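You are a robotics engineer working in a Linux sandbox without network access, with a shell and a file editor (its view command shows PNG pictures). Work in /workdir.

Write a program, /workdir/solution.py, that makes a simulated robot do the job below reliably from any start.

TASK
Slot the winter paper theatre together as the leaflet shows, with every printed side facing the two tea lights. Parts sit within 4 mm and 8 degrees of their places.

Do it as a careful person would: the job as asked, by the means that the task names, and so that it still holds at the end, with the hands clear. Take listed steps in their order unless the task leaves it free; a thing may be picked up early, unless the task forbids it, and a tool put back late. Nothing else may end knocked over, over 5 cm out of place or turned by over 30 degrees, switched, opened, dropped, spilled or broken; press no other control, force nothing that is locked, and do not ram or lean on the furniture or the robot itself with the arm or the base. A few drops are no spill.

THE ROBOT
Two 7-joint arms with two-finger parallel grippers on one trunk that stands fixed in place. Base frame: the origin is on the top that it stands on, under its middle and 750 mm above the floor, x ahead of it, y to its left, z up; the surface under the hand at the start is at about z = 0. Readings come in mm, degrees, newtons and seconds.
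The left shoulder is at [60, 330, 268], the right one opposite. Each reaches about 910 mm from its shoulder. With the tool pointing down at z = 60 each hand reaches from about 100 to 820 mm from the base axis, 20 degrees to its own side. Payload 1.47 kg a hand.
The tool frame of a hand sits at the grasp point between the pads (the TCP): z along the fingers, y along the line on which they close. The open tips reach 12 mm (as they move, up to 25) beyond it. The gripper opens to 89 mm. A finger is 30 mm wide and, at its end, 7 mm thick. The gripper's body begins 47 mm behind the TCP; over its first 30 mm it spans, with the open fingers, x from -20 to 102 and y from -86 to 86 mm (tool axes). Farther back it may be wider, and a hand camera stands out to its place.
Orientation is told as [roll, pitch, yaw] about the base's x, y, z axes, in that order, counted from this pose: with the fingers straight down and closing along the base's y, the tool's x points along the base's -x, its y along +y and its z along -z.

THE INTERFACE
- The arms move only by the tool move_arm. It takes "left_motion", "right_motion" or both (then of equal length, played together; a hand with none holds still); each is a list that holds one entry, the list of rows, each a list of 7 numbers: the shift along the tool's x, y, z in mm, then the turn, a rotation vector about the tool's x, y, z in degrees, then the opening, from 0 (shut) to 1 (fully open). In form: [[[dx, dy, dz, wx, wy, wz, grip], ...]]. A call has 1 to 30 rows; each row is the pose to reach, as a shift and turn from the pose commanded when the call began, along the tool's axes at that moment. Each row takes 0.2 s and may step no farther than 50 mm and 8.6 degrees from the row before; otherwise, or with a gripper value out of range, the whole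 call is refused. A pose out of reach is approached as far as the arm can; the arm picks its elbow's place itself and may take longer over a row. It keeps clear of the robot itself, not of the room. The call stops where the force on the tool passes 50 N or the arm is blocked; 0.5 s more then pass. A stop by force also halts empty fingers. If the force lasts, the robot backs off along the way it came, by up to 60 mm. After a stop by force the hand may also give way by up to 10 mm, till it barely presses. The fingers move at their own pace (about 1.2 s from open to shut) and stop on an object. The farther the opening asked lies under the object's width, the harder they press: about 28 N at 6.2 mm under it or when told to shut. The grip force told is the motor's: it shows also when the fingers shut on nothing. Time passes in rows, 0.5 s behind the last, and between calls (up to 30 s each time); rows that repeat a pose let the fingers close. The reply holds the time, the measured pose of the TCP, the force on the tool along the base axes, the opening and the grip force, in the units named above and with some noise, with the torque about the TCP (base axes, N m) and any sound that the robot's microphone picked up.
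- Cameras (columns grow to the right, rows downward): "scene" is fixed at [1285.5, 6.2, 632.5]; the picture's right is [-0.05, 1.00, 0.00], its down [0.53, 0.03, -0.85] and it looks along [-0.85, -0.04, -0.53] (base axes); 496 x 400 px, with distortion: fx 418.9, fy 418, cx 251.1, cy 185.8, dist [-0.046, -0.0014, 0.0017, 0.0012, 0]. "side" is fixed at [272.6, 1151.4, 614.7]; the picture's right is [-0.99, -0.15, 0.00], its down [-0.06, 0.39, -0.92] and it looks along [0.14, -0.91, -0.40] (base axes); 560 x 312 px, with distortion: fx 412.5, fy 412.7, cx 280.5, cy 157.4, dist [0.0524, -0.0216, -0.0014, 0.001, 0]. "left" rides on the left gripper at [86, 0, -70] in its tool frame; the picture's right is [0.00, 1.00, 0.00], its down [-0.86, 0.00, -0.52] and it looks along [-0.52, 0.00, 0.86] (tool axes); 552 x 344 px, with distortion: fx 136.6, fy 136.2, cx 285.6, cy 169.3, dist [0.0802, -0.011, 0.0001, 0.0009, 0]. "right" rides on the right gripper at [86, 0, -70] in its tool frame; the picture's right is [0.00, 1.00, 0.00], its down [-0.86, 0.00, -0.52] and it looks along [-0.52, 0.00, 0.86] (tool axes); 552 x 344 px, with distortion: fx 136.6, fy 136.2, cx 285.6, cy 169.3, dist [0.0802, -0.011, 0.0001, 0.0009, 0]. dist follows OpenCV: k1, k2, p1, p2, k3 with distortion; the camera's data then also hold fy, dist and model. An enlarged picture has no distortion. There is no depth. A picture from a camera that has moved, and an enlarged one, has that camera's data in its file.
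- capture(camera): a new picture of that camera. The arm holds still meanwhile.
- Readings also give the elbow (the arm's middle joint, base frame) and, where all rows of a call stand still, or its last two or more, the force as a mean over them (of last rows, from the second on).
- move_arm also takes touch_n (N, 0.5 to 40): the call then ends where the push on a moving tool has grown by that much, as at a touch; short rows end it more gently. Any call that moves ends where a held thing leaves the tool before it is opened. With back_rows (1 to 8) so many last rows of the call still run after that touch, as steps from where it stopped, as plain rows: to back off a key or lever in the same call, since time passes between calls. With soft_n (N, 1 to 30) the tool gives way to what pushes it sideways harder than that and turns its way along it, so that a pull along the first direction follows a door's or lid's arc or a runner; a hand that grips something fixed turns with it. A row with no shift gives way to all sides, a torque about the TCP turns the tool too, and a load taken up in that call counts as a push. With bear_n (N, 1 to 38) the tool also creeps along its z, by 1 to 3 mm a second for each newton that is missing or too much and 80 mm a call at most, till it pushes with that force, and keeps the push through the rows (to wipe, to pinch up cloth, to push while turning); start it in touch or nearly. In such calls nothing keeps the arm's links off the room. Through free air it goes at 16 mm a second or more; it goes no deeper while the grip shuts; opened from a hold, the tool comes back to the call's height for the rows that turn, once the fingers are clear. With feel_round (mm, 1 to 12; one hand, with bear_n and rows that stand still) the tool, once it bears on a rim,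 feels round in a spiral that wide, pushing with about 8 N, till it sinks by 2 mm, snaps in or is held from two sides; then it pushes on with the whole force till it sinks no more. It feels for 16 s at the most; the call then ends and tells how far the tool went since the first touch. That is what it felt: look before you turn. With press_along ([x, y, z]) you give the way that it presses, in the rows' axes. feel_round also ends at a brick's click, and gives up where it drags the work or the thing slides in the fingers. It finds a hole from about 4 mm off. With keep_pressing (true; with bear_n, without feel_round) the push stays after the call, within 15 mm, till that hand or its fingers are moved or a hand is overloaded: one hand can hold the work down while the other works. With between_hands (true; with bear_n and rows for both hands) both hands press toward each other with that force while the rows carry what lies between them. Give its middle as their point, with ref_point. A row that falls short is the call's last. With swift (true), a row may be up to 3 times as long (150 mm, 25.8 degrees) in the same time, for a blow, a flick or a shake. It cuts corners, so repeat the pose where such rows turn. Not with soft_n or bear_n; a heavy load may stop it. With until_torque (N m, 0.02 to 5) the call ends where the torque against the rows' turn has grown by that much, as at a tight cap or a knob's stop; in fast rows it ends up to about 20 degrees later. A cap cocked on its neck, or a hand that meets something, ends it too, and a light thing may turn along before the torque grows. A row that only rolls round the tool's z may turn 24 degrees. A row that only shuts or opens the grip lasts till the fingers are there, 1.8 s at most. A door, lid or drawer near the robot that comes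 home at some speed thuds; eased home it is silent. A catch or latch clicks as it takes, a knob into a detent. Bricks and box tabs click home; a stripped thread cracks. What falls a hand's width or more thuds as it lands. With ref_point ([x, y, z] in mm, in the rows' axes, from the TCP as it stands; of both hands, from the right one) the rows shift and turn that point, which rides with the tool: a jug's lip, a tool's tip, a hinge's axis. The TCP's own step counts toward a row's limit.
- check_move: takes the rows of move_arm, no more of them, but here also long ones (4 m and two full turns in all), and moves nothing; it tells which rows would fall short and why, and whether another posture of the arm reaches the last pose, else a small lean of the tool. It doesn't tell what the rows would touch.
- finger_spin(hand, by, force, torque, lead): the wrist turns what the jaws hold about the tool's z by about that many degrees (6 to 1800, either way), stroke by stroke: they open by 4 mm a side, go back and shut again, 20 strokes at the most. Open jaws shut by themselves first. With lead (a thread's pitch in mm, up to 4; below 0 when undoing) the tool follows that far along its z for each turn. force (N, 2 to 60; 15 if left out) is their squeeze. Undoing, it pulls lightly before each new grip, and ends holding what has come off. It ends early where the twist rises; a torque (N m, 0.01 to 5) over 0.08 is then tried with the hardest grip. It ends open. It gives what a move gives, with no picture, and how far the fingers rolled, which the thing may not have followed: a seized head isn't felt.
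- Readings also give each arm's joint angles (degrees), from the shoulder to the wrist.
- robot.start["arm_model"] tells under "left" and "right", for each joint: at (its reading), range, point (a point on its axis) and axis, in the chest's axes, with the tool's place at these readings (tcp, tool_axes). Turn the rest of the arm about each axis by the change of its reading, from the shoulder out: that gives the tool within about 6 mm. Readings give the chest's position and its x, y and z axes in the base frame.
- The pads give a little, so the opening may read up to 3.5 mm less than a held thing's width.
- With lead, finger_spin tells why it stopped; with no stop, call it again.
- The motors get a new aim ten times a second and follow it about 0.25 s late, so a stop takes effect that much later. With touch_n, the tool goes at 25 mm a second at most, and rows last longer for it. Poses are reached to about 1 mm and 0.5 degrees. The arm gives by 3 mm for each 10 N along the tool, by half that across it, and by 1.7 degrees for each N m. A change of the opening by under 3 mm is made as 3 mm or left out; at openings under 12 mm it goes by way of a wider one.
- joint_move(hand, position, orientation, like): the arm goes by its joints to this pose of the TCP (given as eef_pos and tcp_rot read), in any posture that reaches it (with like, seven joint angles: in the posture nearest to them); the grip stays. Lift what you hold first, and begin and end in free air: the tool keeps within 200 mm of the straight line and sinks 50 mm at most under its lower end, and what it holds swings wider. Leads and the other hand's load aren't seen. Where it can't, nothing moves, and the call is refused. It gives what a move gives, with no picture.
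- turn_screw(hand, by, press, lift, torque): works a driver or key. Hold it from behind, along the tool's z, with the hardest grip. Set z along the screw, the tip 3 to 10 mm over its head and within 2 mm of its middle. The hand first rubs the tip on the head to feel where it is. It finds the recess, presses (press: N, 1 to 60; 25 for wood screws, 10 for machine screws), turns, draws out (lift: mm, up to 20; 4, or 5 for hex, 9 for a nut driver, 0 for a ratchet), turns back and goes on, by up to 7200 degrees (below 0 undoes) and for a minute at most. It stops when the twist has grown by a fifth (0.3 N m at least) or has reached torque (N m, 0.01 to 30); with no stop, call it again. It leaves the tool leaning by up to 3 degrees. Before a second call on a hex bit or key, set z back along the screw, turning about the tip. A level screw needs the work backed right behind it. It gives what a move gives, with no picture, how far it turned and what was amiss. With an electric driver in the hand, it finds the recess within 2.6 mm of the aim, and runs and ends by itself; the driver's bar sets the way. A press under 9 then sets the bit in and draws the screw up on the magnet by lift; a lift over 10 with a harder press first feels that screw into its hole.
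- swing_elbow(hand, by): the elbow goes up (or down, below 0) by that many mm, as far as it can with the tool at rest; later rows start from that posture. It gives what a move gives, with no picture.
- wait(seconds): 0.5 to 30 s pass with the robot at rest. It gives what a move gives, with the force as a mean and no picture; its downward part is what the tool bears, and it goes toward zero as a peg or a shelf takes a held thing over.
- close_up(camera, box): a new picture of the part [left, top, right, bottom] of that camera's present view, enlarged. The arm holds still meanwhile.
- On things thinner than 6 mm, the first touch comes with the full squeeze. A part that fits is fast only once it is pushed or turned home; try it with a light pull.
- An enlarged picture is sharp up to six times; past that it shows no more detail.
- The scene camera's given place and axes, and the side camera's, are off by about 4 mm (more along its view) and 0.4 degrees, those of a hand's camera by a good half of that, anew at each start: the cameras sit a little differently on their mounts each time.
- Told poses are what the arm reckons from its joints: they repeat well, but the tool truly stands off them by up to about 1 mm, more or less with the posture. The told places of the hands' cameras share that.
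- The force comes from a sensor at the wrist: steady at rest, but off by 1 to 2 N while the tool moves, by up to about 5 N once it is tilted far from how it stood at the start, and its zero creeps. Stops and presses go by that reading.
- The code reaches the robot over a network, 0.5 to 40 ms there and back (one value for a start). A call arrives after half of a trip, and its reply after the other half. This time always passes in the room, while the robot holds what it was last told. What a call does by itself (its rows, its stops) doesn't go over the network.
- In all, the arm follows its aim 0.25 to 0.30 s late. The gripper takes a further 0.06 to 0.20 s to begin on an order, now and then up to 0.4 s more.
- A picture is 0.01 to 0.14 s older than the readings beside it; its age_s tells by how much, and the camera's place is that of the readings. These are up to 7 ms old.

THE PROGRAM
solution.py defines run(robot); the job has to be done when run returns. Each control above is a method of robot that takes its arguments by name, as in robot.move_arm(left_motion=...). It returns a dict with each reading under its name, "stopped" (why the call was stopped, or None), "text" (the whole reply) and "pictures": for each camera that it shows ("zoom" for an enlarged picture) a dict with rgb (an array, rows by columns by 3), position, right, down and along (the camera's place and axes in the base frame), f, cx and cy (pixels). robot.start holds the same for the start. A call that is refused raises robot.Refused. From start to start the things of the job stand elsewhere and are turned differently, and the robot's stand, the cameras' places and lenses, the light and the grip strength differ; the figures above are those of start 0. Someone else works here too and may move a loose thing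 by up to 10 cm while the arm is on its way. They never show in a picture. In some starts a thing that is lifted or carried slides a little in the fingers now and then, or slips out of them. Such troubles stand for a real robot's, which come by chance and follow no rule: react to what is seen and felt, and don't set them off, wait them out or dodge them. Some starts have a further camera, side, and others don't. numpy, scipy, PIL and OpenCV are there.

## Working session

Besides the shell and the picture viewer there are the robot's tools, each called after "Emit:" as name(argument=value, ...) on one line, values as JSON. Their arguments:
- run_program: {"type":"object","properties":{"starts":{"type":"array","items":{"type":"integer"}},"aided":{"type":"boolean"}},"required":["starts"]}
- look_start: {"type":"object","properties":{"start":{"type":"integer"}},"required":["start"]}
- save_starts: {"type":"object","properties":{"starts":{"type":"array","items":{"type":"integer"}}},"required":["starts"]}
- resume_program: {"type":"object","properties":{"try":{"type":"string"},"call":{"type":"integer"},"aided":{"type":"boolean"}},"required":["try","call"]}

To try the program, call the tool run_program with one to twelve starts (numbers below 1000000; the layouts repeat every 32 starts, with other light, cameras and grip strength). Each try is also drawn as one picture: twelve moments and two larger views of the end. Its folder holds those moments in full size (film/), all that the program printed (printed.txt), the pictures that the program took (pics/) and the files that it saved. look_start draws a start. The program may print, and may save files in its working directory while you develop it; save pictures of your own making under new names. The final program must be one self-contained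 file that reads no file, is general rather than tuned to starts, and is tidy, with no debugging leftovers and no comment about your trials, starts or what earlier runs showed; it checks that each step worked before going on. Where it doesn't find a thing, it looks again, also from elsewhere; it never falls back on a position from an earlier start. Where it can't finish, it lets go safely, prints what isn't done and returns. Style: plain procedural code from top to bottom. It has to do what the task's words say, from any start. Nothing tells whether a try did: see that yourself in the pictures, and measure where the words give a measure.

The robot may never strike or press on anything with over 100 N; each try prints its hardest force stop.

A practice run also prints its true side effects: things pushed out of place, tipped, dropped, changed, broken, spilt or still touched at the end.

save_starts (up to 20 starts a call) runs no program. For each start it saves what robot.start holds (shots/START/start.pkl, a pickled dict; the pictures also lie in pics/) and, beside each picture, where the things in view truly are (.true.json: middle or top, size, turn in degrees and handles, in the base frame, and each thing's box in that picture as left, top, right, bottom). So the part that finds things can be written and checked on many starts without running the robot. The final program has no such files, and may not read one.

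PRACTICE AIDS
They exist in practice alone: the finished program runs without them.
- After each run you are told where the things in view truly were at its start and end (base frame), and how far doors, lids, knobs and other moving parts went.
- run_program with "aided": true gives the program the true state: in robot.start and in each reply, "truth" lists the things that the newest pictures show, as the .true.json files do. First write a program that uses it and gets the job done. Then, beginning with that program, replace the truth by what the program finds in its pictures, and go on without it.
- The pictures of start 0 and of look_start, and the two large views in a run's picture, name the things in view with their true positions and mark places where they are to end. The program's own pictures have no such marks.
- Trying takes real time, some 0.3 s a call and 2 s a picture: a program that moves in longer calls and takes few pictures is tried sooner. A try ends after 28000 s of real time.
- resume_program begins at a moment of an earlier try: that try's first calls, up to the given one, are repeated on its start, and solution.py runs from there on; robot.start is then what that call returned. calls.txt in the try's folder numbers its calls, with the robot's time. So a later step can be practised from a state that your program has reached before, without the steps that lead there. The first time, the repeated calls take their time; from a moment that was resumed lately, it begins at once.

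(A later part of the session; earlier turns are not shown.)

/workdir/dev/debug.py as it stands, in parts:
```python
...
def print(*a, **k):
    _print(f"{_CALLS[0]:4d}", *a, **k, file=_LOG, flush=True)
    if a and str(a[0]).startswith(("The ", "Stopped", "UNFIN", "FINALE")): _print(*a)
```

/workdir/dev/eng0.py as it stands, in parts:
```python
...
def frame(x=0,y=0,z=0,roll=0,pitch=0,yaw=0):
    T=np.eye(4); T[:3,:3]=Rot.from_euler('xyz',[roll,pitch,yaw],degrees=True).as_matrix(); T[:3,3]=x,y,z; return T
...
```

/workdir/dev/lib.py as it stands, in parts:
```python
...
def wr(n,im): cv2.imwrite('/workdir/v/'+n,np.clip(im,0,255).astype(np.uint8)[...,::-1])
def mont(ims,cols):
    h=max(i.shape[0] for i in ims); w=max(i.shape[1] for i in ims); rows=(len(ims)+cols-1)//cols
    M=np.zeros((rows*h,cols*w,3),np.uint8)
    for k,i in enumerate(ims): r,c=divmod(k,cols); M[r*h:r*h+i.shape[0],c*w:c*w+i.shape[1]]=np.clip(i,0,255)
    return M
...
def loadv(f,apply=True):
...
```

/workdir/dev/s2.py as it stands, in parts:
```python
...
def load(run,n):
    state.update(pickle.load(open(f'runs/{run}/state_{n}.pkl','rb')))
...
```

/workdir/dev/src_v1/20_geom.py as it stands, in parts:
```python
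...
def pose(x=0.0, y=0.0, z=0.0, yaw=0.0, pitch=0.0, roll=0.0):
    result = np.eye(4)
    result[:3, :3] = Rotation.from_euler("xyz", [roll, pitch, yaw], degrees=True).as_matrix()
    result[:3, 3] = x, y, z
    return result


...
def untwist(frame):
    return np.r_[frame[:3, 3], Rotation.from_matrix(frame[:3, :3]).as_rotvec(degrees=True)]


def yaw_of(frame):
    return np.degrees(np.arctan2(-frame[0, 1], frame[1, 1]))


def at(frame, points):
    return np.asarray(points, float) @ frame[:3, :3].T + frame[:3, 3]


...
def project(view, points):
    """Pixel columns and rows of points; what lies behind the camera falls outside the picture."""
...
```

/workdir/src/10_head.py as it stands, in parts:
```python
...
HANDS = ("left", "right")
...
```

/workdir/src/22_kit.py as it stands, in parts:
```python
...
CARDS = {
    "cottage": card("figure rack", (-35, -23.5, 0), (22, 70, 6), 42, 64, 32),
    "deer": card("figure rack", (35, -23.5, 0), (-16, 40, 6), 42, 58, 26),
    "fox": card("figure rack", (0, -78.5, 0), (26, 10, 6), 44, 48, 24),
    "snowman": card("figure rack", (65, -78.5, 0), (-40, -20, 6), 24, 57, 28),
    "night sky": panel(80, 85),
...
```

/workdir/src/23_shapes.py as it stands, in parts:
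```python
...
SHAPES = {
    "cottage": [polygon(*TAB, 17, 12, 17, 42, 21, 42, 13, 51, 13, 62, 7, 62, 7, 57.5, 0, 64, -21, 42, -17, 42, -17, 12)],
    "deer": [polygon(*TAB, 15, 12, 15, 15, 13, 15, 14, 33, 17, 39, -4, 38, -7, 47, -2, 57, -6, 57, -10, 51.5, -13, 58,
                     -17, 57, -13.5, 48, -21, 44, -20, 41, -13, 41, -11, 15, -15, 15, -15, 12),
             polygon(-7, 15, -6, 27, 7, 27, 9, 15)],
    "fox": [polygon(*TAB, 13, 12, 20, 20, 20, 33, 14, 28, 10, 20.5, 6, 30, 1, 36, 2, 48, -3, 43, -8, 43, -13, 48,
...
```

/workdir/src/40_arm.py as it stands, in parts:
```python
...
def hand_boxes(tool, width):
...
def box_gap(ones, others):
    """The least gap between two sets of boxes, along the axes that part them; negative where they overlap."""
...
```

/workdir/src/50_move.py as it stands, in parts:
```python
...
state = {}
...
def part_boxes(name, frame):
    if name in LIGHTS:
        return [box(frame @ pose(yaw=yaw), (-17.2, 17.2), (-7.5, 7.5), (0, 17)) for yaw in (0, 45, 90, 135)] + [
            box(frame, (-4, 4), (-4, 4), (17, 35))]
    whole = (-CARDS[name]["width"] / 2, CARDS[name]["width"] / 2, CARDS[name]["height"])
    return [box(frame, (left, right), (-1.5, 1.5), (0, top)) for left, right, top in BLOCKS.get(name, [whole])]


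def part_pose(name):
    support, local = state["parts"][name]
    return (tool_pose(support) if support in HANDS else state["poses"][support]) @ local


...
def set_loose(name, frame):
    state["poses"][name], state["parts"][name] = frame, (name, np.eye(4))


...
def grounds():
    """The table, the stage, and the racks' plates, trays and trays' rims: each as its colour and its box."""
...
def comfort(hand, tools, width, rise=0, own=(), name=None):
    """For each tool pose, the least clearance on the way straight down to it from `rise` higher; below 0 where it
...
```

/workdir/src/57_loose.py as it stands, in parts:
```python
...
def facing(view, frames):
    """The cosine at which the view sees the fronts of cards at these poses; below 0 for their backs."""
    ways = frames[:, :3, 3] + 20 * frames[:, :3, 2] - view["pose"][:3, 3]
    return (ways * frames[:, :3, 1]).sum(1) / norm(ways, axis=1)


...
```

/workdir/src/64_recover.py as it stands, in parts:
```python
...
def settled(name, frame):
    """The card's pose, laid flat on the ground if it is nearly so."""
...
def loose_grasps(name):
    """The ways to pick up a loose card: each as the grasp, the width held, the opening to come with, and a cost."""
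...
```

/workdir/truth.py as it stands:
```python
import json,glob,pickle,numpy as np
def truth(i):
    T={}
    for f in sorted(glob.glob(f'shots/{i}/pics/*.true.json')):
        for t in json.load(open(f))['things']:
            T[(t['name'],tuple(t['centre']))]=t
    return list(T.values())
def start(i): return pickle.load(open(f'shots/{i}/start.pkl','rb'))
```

```bash
cd /workdir && sed -n '/== cottage/,$p' runs/025_start0/log.txt | cut -c1-220; ls runs/025_start0 | grep '^s0'
```

```text
  81 == cottage call 81 t 136.7
  81 cottage left merit 28 grasp [ 0.  0. 57.  0.  0.  0.]
  85    measure figure rack [-2.71 -1.09  0.76 -0.17] z 0.21 0.86 161 161
  87    measure figure rack [-0.06  0.02  0.15 -0.09] z 0.36 0.9 119 119
  90    gripped [ 0.3  0.   0.5 -0.1 -0.3 -0.4] 2.7 25.5
  93    [ lifted [-1.1  0.2 -0.2] yaw 0 tilt 0 ] w 2.7 call 93
  95 INJECT cottage way
  97 The cottage has slipped out of the fingers.
 111    found cottage [334.  61.   2. -67.  68. -71.] 0.64 4
 111 UNFINISHED the cottage lies where no hand can take it
 111 == deer call 111 t 184.6
 111 deer left merit 22 grasp [ -4.   0.  53.   0. -10.   0.]
 116    measure figure rack [-0.35 -0.04  0.33  0.07] z 0.7 0.96 187 187
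 118    measure figure rack [-0.02  0.1  -0.09  0.01] z 0.6 0.88 129 129
 121    gripped [-0.1 -0.2  0.5 -0.3 -0.   0. ] 2.7 25.3
 124    [ lifted [-0.5  0.4 -0.5] yaw 0 tilt 0 ] w 2.7 call 124
 125 INJECT deer rack
 127 The deer has slipped out of the fingers.
 132    refused it found no way there; nothing moved
 134    refused it found no way there; nothing moved
 136    refused it found no way there; nothing moved
 138    refused it found no way there; nothing moved
 140    refused it found no way there; nothing moved
 142    refused it found no way there; nothing moved
 155    found deer [205. 165.  15.  45. 100. 102.] 0.51 4
 155    pick up deer left -3 of 14 [ -0.  27.   2.  80. -80.  62.] 20 30
 161    close [-0.3  0.  -0.2  0.   0.1 -0. ] 0.53
 164    reached [ 0.3  0.2  0.3 -0.   0.3  0.3]
 165    shut 20.5
 167    deliver deer left stage [-16.  40.] [[-99.]]
 168    meet 0 [380. 200. 210. -25.   0. -20.] 42
 173    hand over left to right [ 19.   0.  40.  90.   0. 156.] [28. 30. 36. 38. 40. 45.]
 175    held [ 0.4  0.1  0.4 -1.6  1.8  4. ] [np.float32(0.7), np.float32(0.43)]
 178    taken 3.2 [-0.6, -0.4, 0.6]
 181    meet 0 [380. 200. 210.   0.   0. -20.] 42
 189    held [-0.4  0.   1.  -0.   0.5  0. ] [np.float32(0.6), np.float32(0.08)]
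 189    deliver deer right stage [-16.  40.] [[-217.]]
 190    meet 0 [380. 200. 210.   0.   0.   0.] 43
 193    refused it found no way there; nothing moved
 198    hand over right to left [-21.   0.  66. -47.  -0. 174.] [-0. -0. 28. 28. 36. 36.]
 201    taken 2.7 [0.6, -0.1, 0.6]
 204    meet 0 [480. 200. 210.   0.   0.   0.] 44
 214    held [ -2.1   0.   -1.9   3.9   0.  180. ] [np.float32(0.26), np.float32(-0.03)]
 214    deliver deer left stage [-16.  40.] [[18.]]
 221    measure stage [ 0.7  -0.12 -0.19  0.01] z -0.2 0.95 219 713
 223    measure stage [ 0.13  0.08  0.16 -0.05] z -0.03 0.96 223 698
 225    [ near [-0.8 -0.1 -1.3] yaw 0 tilt 0 ] w 2.7 call 225
 226    lowered [ 0.3  0.2 -0.7 -0.4 -0.1  0.2] short 0.8 [0.0, -0.1, 0.6]
 230    [ placed [-0.4 -0.9  0. ] yaw -1 tilt 0 ] w 14.9 call 230
 231    leans 
 233    in place deer [np.float32(0.42), np.float32(0.39)]
 233 == fox call 233 t 415.9
 233 fox left merit 20 grasp [ 0.  0. 49.  0.  0.  0.]
 237    measure figure rack [-0.44  0.08  0.15 -0.04] z 0.75 0.96 179 179
 239    measure figure rack [-0.01 -0.09 -0.36 -0.  ] z 0.39 0.94 150 150
 242    gripped [ 0.2 -0.7 -0.6  0.  -0.2  0.4] 2.7 25.3
 245    [ lifted [-0.5 -0.3 -0.1] yaw 0 tilt 0 ] w 2.7 call 245
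 245    deliver fox left stage [26. 10.] [[29.]]
 248    measure stage [-0.49 -0.16 -0.02  0.01] z -0.05 0.95 245 799
 250    measure stage [ 0.32 -0.08  0.17 -0.02] z 0.12 0.94 228 692
 252    [ near [-0.2 -0.  -0.4] yaw 0 tilt 0 ] w 2.7 call 252
 253    lowered [ 0.1 -0.2 -0.2  0.4 -0.2 -0.1] short 0.2 [-0.2, 0.8, 2.9]
 257    [ placed [-0.3  0.  -0.1] yaw 0 tilt 0 ] w 14.9 call 257
 258    leans 
 260    in place fox [np.float32(0.38), np.float32(0.33)]
 260 == snowman call 260 t 453.6
 260 snowman left merit 22 grasp [ -8.   0.  56.   0. -20.   0.]
 264    measure figure rack [ 0.27 -0.89 -0.04  0.03] z 0.35 0.78 110 110
 266    measure figure rack [ 0.79 -0.03  0.02  0.04] z 0.37 0.81 111 111
 269    gripped [ 0.3  0.2 -0.2 -0.2 -0.1 -0.2] 2.7 25.6
 272    [ lifted [-1.1  0.1 -0.1] yaw 0 tilt 0 ] w 2.7 call 272
 274 INJECT snowman way
 276 The snowman has slipped out of the fingers.
 290    found snowman [319.  86.  27. 118. -51.  88.] 0.29 4
 290    pick up snowman right 11 of 51 [  23.    0.   29.  127.   -0. -127.] 3 16
 296    close [ 0.2 -0.2  0.2  0.3  0.8  0.3] 0.26
 299    reached [ 0.3  0.1 -0.3  0.  -0.4 -0.2]
 300    shut 2.7
 303    meet 0 [380. 200. 210.   0.   0. -20.] 42
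 309    held [-0.1  0.   1.8  0.  -0.1 -0. ] [np.float32(0.5), np.float32(0.06)]
 309    deliver snowman right stage [-40. -20.] [[-99.]]
 310 UNFINISHED the snowman cannot be passed to the other hand
 319 Stopped: the snowman cannot be passed to the other hand. Not in place: cottage, snowman, night sky, hill, forest, icicles, curtain, first comb, second comb, moon crest, star crest, sleigh, first tea light, second te
 323 FINALE t 583.7 calls 323 seen 2 worst 0.7 odd {} ['the cottage lies where no hand can take it', 'the snowman cannot be passed to the other hand']
s0111_found_cottage.jpg
s0111_found_cottage.pkl
s0155_found_deer.jpg
s0155_found_deer.pkl
s0161_close_deer.jpg
s0161_close_deer.pkl
s0175_held_deer.jpg
s0175_held_deer.pkl
s0189_held_deer.jpg
s0189_held_deer.pkl
s0214_held_deer.jpg
s0214_held_deer.pkl
s0290_found_snowman.jpg
s0290_found_snowman.pkl
s0296_close_snowman.jpg
s0296_close_snowman.pkl
s0309_held_snowman.jpg
s0309_held_snowman.pkl
```

```bash
cd /workdir && python - <<'EOF'
import cv2,numpy as np
d='runs/025_start0/'
ims=[cv2.imread(d+f+'.jpg') for f in ('s0175_held_deer','s0189_held_deer','s0214_held_deer','s0309_held_snowman')]
cv2.imwrite('v/a.png',np.vstack([np.hstack(ims[:2]),np.hstack(ims[2:])]))
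ims=[cv2.imread(d+f+'.jpg')[:330] for f in ('s0111_found_cottage','s0155_found_deer','s0290_found_snowman')]
cv2.imwrite('v/b.png',np.vstack(ims))
EOF
sed -n 125,150p runs/025_start0/calls.txt | cut -c1-200
```

```text
125 209.0 s move_arm
126 210.6 s move_arm
127 212.2 s move_arm
128 214.7 s move_arm
129 217.8 s joint_move
130 219.1 s wait
131 219.1 s close_up
132 222.8 s joint_move
133 224.2 s wait
134 225.8 s joint_move
135 227.2 s wait
136 228.4 s joint_move
137 229.7 s wait
138 233.0 s joint_move
139 236.1 s joint_move
140 237.4 s wait
141 237.4 s close_up
142 241.0 s joint_move
143 243.3 s joint_move
144 244.6 s wait
145 244.6 s close_up
146 247.3 s joint_move
147 250.0 s joint_move
148 251.3 s wait
149 251.3 s close_up
150 257.7 s move_arm
```

View /workdir/v/a.png

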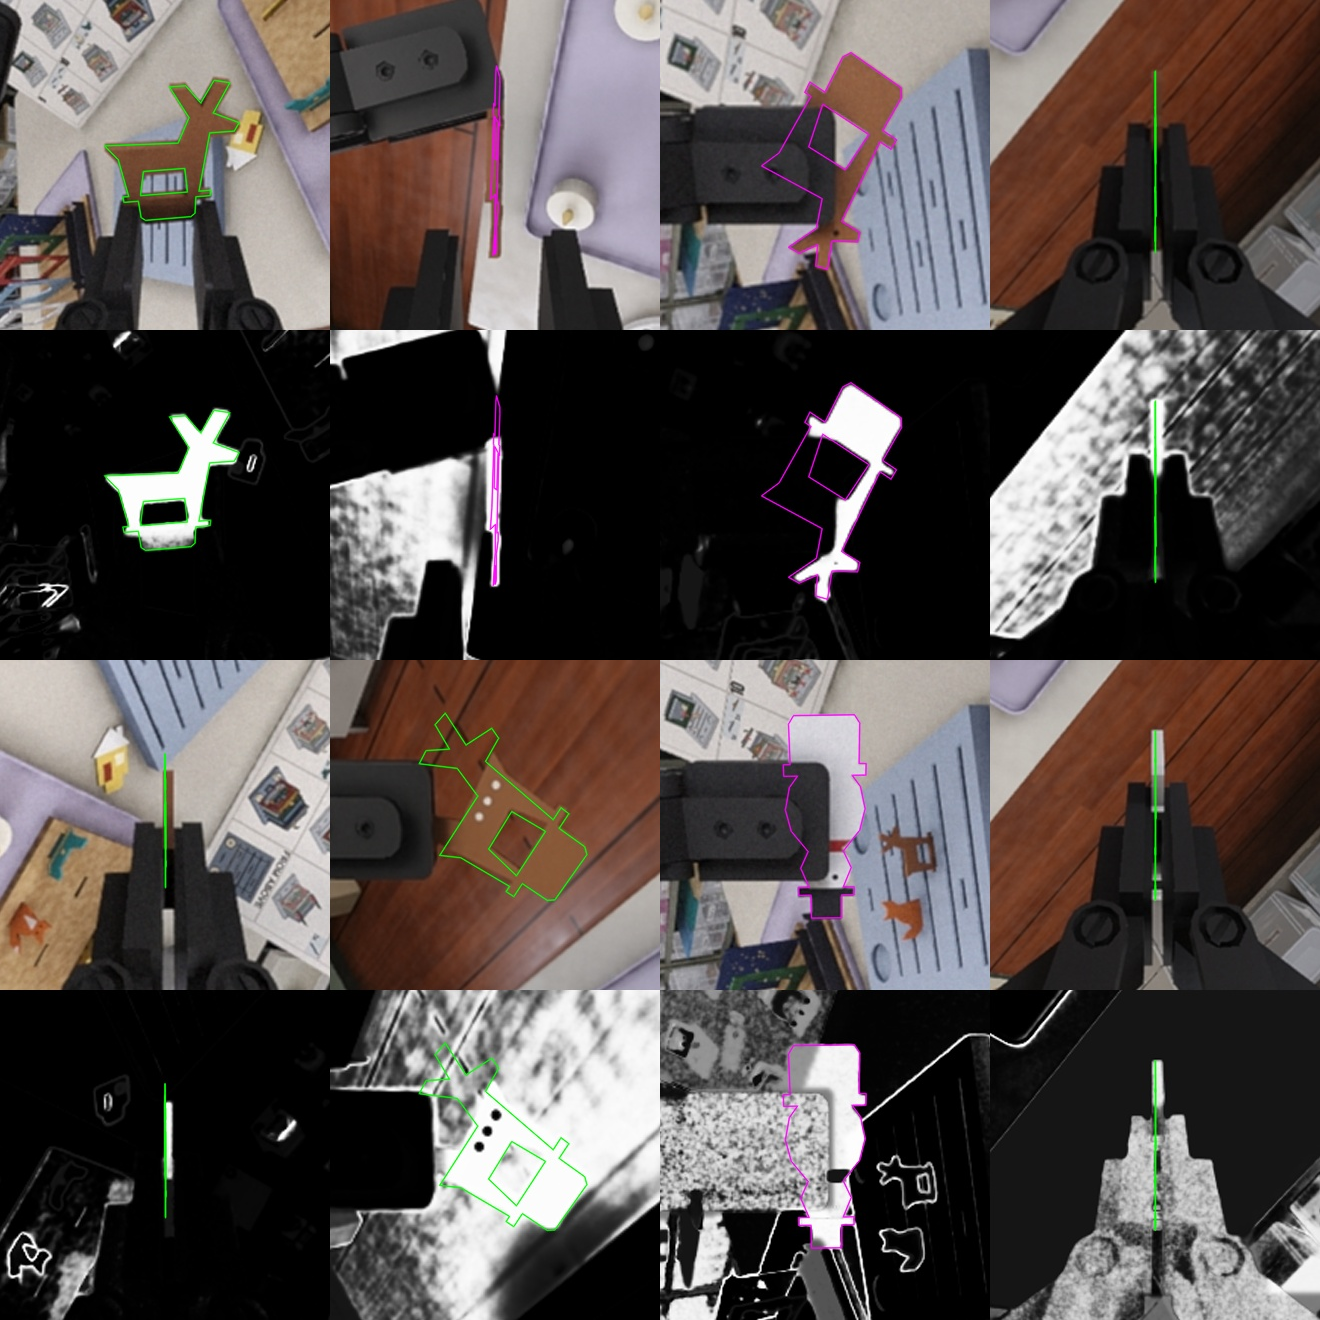

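View /workdir/v/b.png

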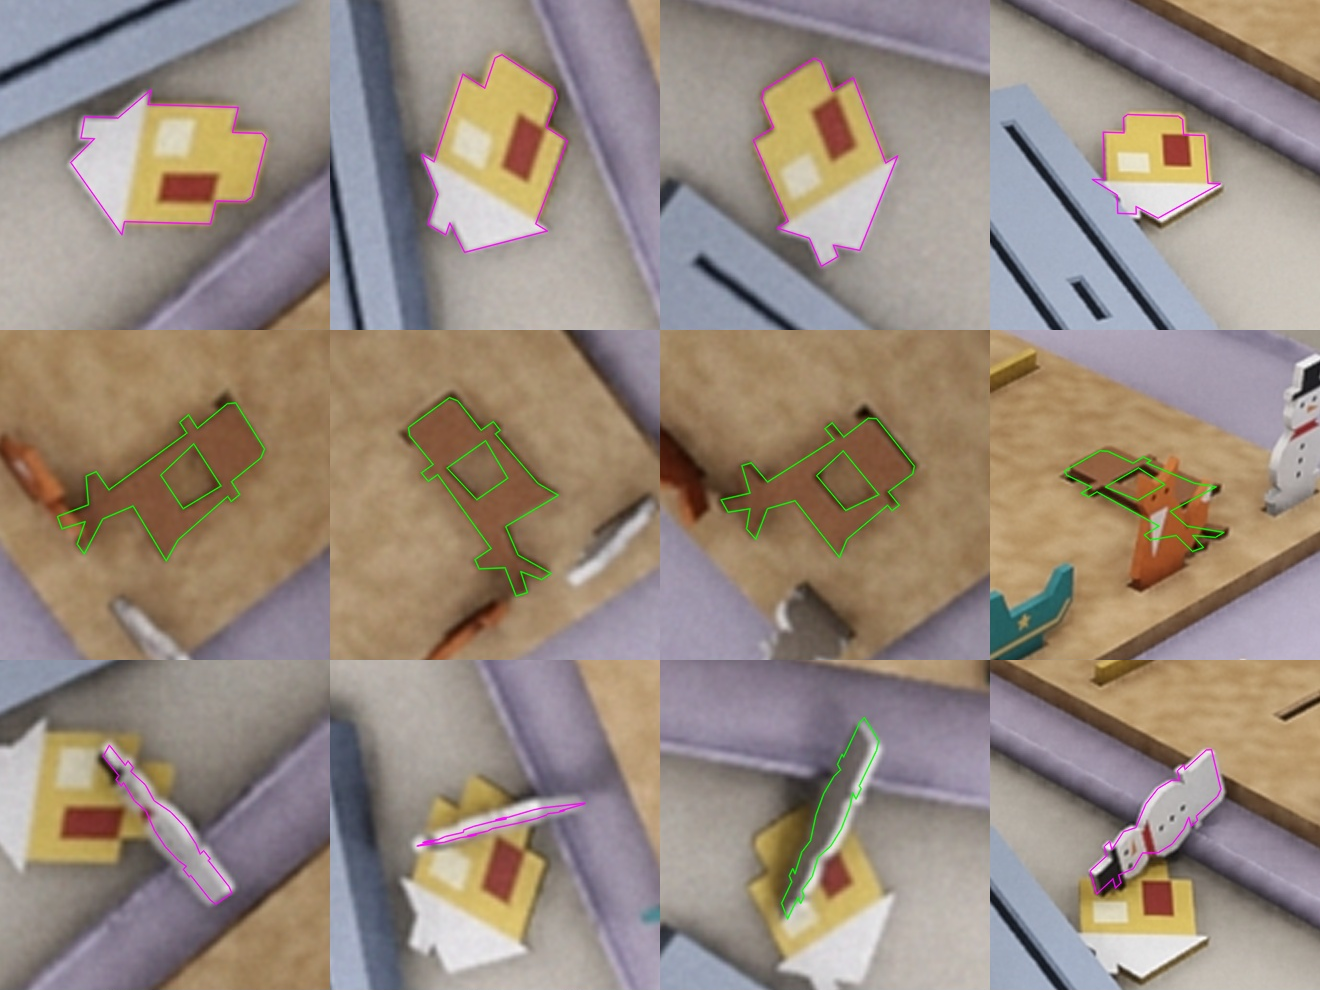

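```bash
cd /workdir && cat > dev/h0.py <<'EOF'
exec(open('/workdir/dev/lib.py').read())
def loads(f):
    d=pickle.load(open(f,'rb')); run=f.rsplit('/',1)[0]
    if state.get('_run')!=run: state.update(pickle.load(open(sorted(glob.glob(run+'/state_*.pkl'))[0],'rb')),_run=run)
    state.update(d['state'],reading=d['reading'])
    for v in d['views']:
        v['rgb']=cv2.imdecode(v['rgb'],1).astype(np.float32); v['map']=v['map'].astype(np.float32); v['green']=v['green'].astype(np.float32)
    return d
def overlay(v,name,F,im=None,size=330):
    im=(v['rgb'] if im is None else im); c=at(F,[0,0,CARDS[name]['height']/2]); u,w=[float(a[0]) for a in project(v,c[None])]
    r=(max(CARDS[name]['width'],CARDS[name]['height'])*.62+15)*v['f']/at(inv(v['pose']),c)[2]; s=size/2/r
    M=np.array([[s,0,size/2-u*s],[0,s,size/2-w*s]]); out=cv2.warpAffine(np.clip(im,0,255).astype(np.uint8),M,(size,size),flags=cv2.INTER_CUBIC)
    for C in SHAPES[name]:
        P=np.c_[project(v,at(F,np.insert(C,1,0,1)))]; cv2.polylines(out,[np.int32((P@M[:,:2].T+M[:,2])*8)],True,(255,0,255) if facing(v,F[None])[0]>0 else (0,255,0),1,cv2.LINE_AA,3)
    return out
EOF
python - <<'EOF'
exec(open('/workdir/dev/h0.py').read())
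d=loads('runs/025_start0/s0214_held_deer.pkl'); v=d['views'][1]
print([t for t in d['truth'] if 'deer' in t['name']], yaw_of(d['frame']), yaw_of(part_pose('deer')))
a=overlay(v,'deer',part_pose('deer'),v['rgb']*1.6,500); b=overlay(v,'deer',d['frame'],v['rgb']*1.6,500)
d,v=loadv(sorted(glob.glob('runs/025_start0/v02*deer_scene_near.pkl'))[0]); c=overlay(v,'deer',part_pose('deer'),None,500)
wr('a.png',mont([a,b,c],3))
EOF
ls runs/025_start0/film
```

```text
[{'name': 'card deer', 'centre': [478.0, 201.0, 211.0], 'size': [38.0, 3.0, 58.0], 'yaw': -22.0, 'tilt': 52, 'foot_top_z': [185.0, 236.0]}] 179.79929957478123 -0.20070042521878054
00_0s.png
01_23s.png
02_51s.png
03_84s.png
04_111s.png
05_141s.png
06_177s.png
07_227s.png
08_291s.png
09_383s.png
10_475s.png
11_584s.png
```

View /workdir/v/a.png

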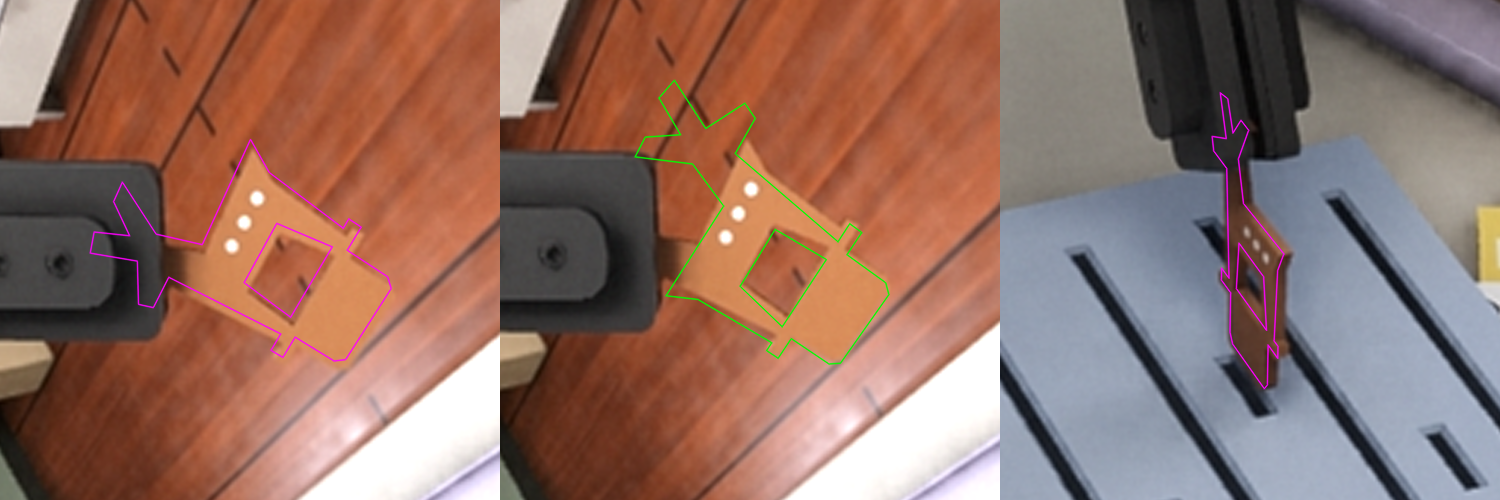

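```bash
cd /workdir && cat > dev/h1.py <<'EOF'
exec(open('/workdir/dev/h0.py').read())
d=loads('runs/025_start0/s0111_found_cottage.pkl'); name='cottage'; frame=settled(name,d['frame']); set_loose(name,frame)
ways=[w for w in loose_grasps(name) if (frame@w[0])[2,2]<-0.4]
G=grounds()
for g,w,o,c in ways:
    T=frame@g@pose(z=-3); B=hand_boxes(T,o)
    gaps=[box_gap(B[4:],[b]) for _,b in G]; k=int(np.argmin(gaps))
    print(untwist(g).round(),w,o,G[k][0],k,round(gaps[k],1),[round(comfort(h,[T],o,80,part_boxes(name,frame),name)[0]) for h in HANDS])
v=d['views'][1]; im=np.clip(v['rgb'],0,255).astype(np.uint8); s=2.5; im=cv2.resize(im,None,fx=s,fy=s,interpolation=cv2.INTER_CUBIC)
for n,b in G[1:]:
    h=b[3,:3]; P=at(b,[[-h[0],-h[1],h[2]],[h[0],-h[1],h[2]],[h[0],h[1],h[2]],[-h[0],h[1],h[2]],[-h[0],-h[1],h[2]]]); P=np.concatenate([np.linspace(P[i],P[i+1],60) for i in range(4)])
    for u,w in zip(*project(v,P)):
        if abs(u)<3000 and abs(w)<3000: cv2.circle(im,(int((u+.5)*s),int((w+.5)*s)),1,(255,0,0),-1)
wr('a.png',im)
EOF
python dev/h1.py
```

```text
[  0. -23.  -4. -69. -69. -69.] 20 30 tray 3 -8.0 [-18, -18]
[  0. -23.  -4. -69. -69. -69.] 20 26 tray 3 -8.2 [-18, -18]
[ -0. -27.   2. -80. -80. -62.] 20 30 tray 3 -5.4 [-15, -15]
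[ -0. -27.   2. -80. -80. -62.] 20 26 tray 3 -5.1 [-15, -15]
[  0. -23.  -4. -69.  69.  69.] 20 30 tray 3 -8.0 [-18, -18]
[  0. -23.  -4. -69.  69.  69.] 20 26 tray 3 -8.2 [-18, -18]
[  0. -27.   2. -80.  80.  62.] 20 30 tray 3 -5.4 [-15, -15]
[  0. -27.   2. -80.  80.  62.] 20 26 tray 3 -5.1 [-15, -15]
[  0. -23.  24. -69. -69. -69.] 34 44 stage 1 -2.0 [-12, -12]
[  0. -23.  24. -69. -69. -69.] 34 40 stage 1 -2.1 [-12, -12]
[ -0. -26.  30. -80. -80. -62.] 34 44 stage 1 -2.5 [-13, -13]
[ -0. -26.  30. -80. -80. -62.] 34 40 stage 1 -3.0 [-13, -13]
[  0. -26.  18. -58. -58. -76.] 34 44 tray 3 -2.6 [-13, -13]
[  0. -26.  18. -58. -58. -76.] 34 40 tray 3 -1.2 [-11, -11]
[  0. -23.  24. -69.  69.  69.] 34 44 stage 1 -2.0 [-12, -12]
[  0. -23.  24. -69.  69.  69.] 34 40 stage 1 -2.1 [-12, -12]
[ -0. -26.  18. -58.  58.  76.] 34 44 tray 3 -2.6 [-13, -13]
[ -0. -26.  18. -58.  58.  76.] 34 40 tray 3 -1.2 [-11, -11]
[  0. -26.  30. -80.  80.  62.] 34 44 stage 1 -2.5 [-13, -13]
[  0. -26.  30. -80.  80.  62.] 34 40 stage 1 -3.0 [-13, -13]
[ -0. -18.  32.   0. 127. 127.] 64 74 tray 3 -5.7 [-16, -16]
[ -0. -18.  32.   0. 127. 127.] 64 70 tray 3 -4.5 [-14, -14]
[ -0. -18.  32. -90.   0.   0.] 64 74 tray 3 -5.7 [-16, -16]
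[ -0. -18.  32. -90.   0.   0.] 64 70 tray 3 -4.5 [-14, -14]
```

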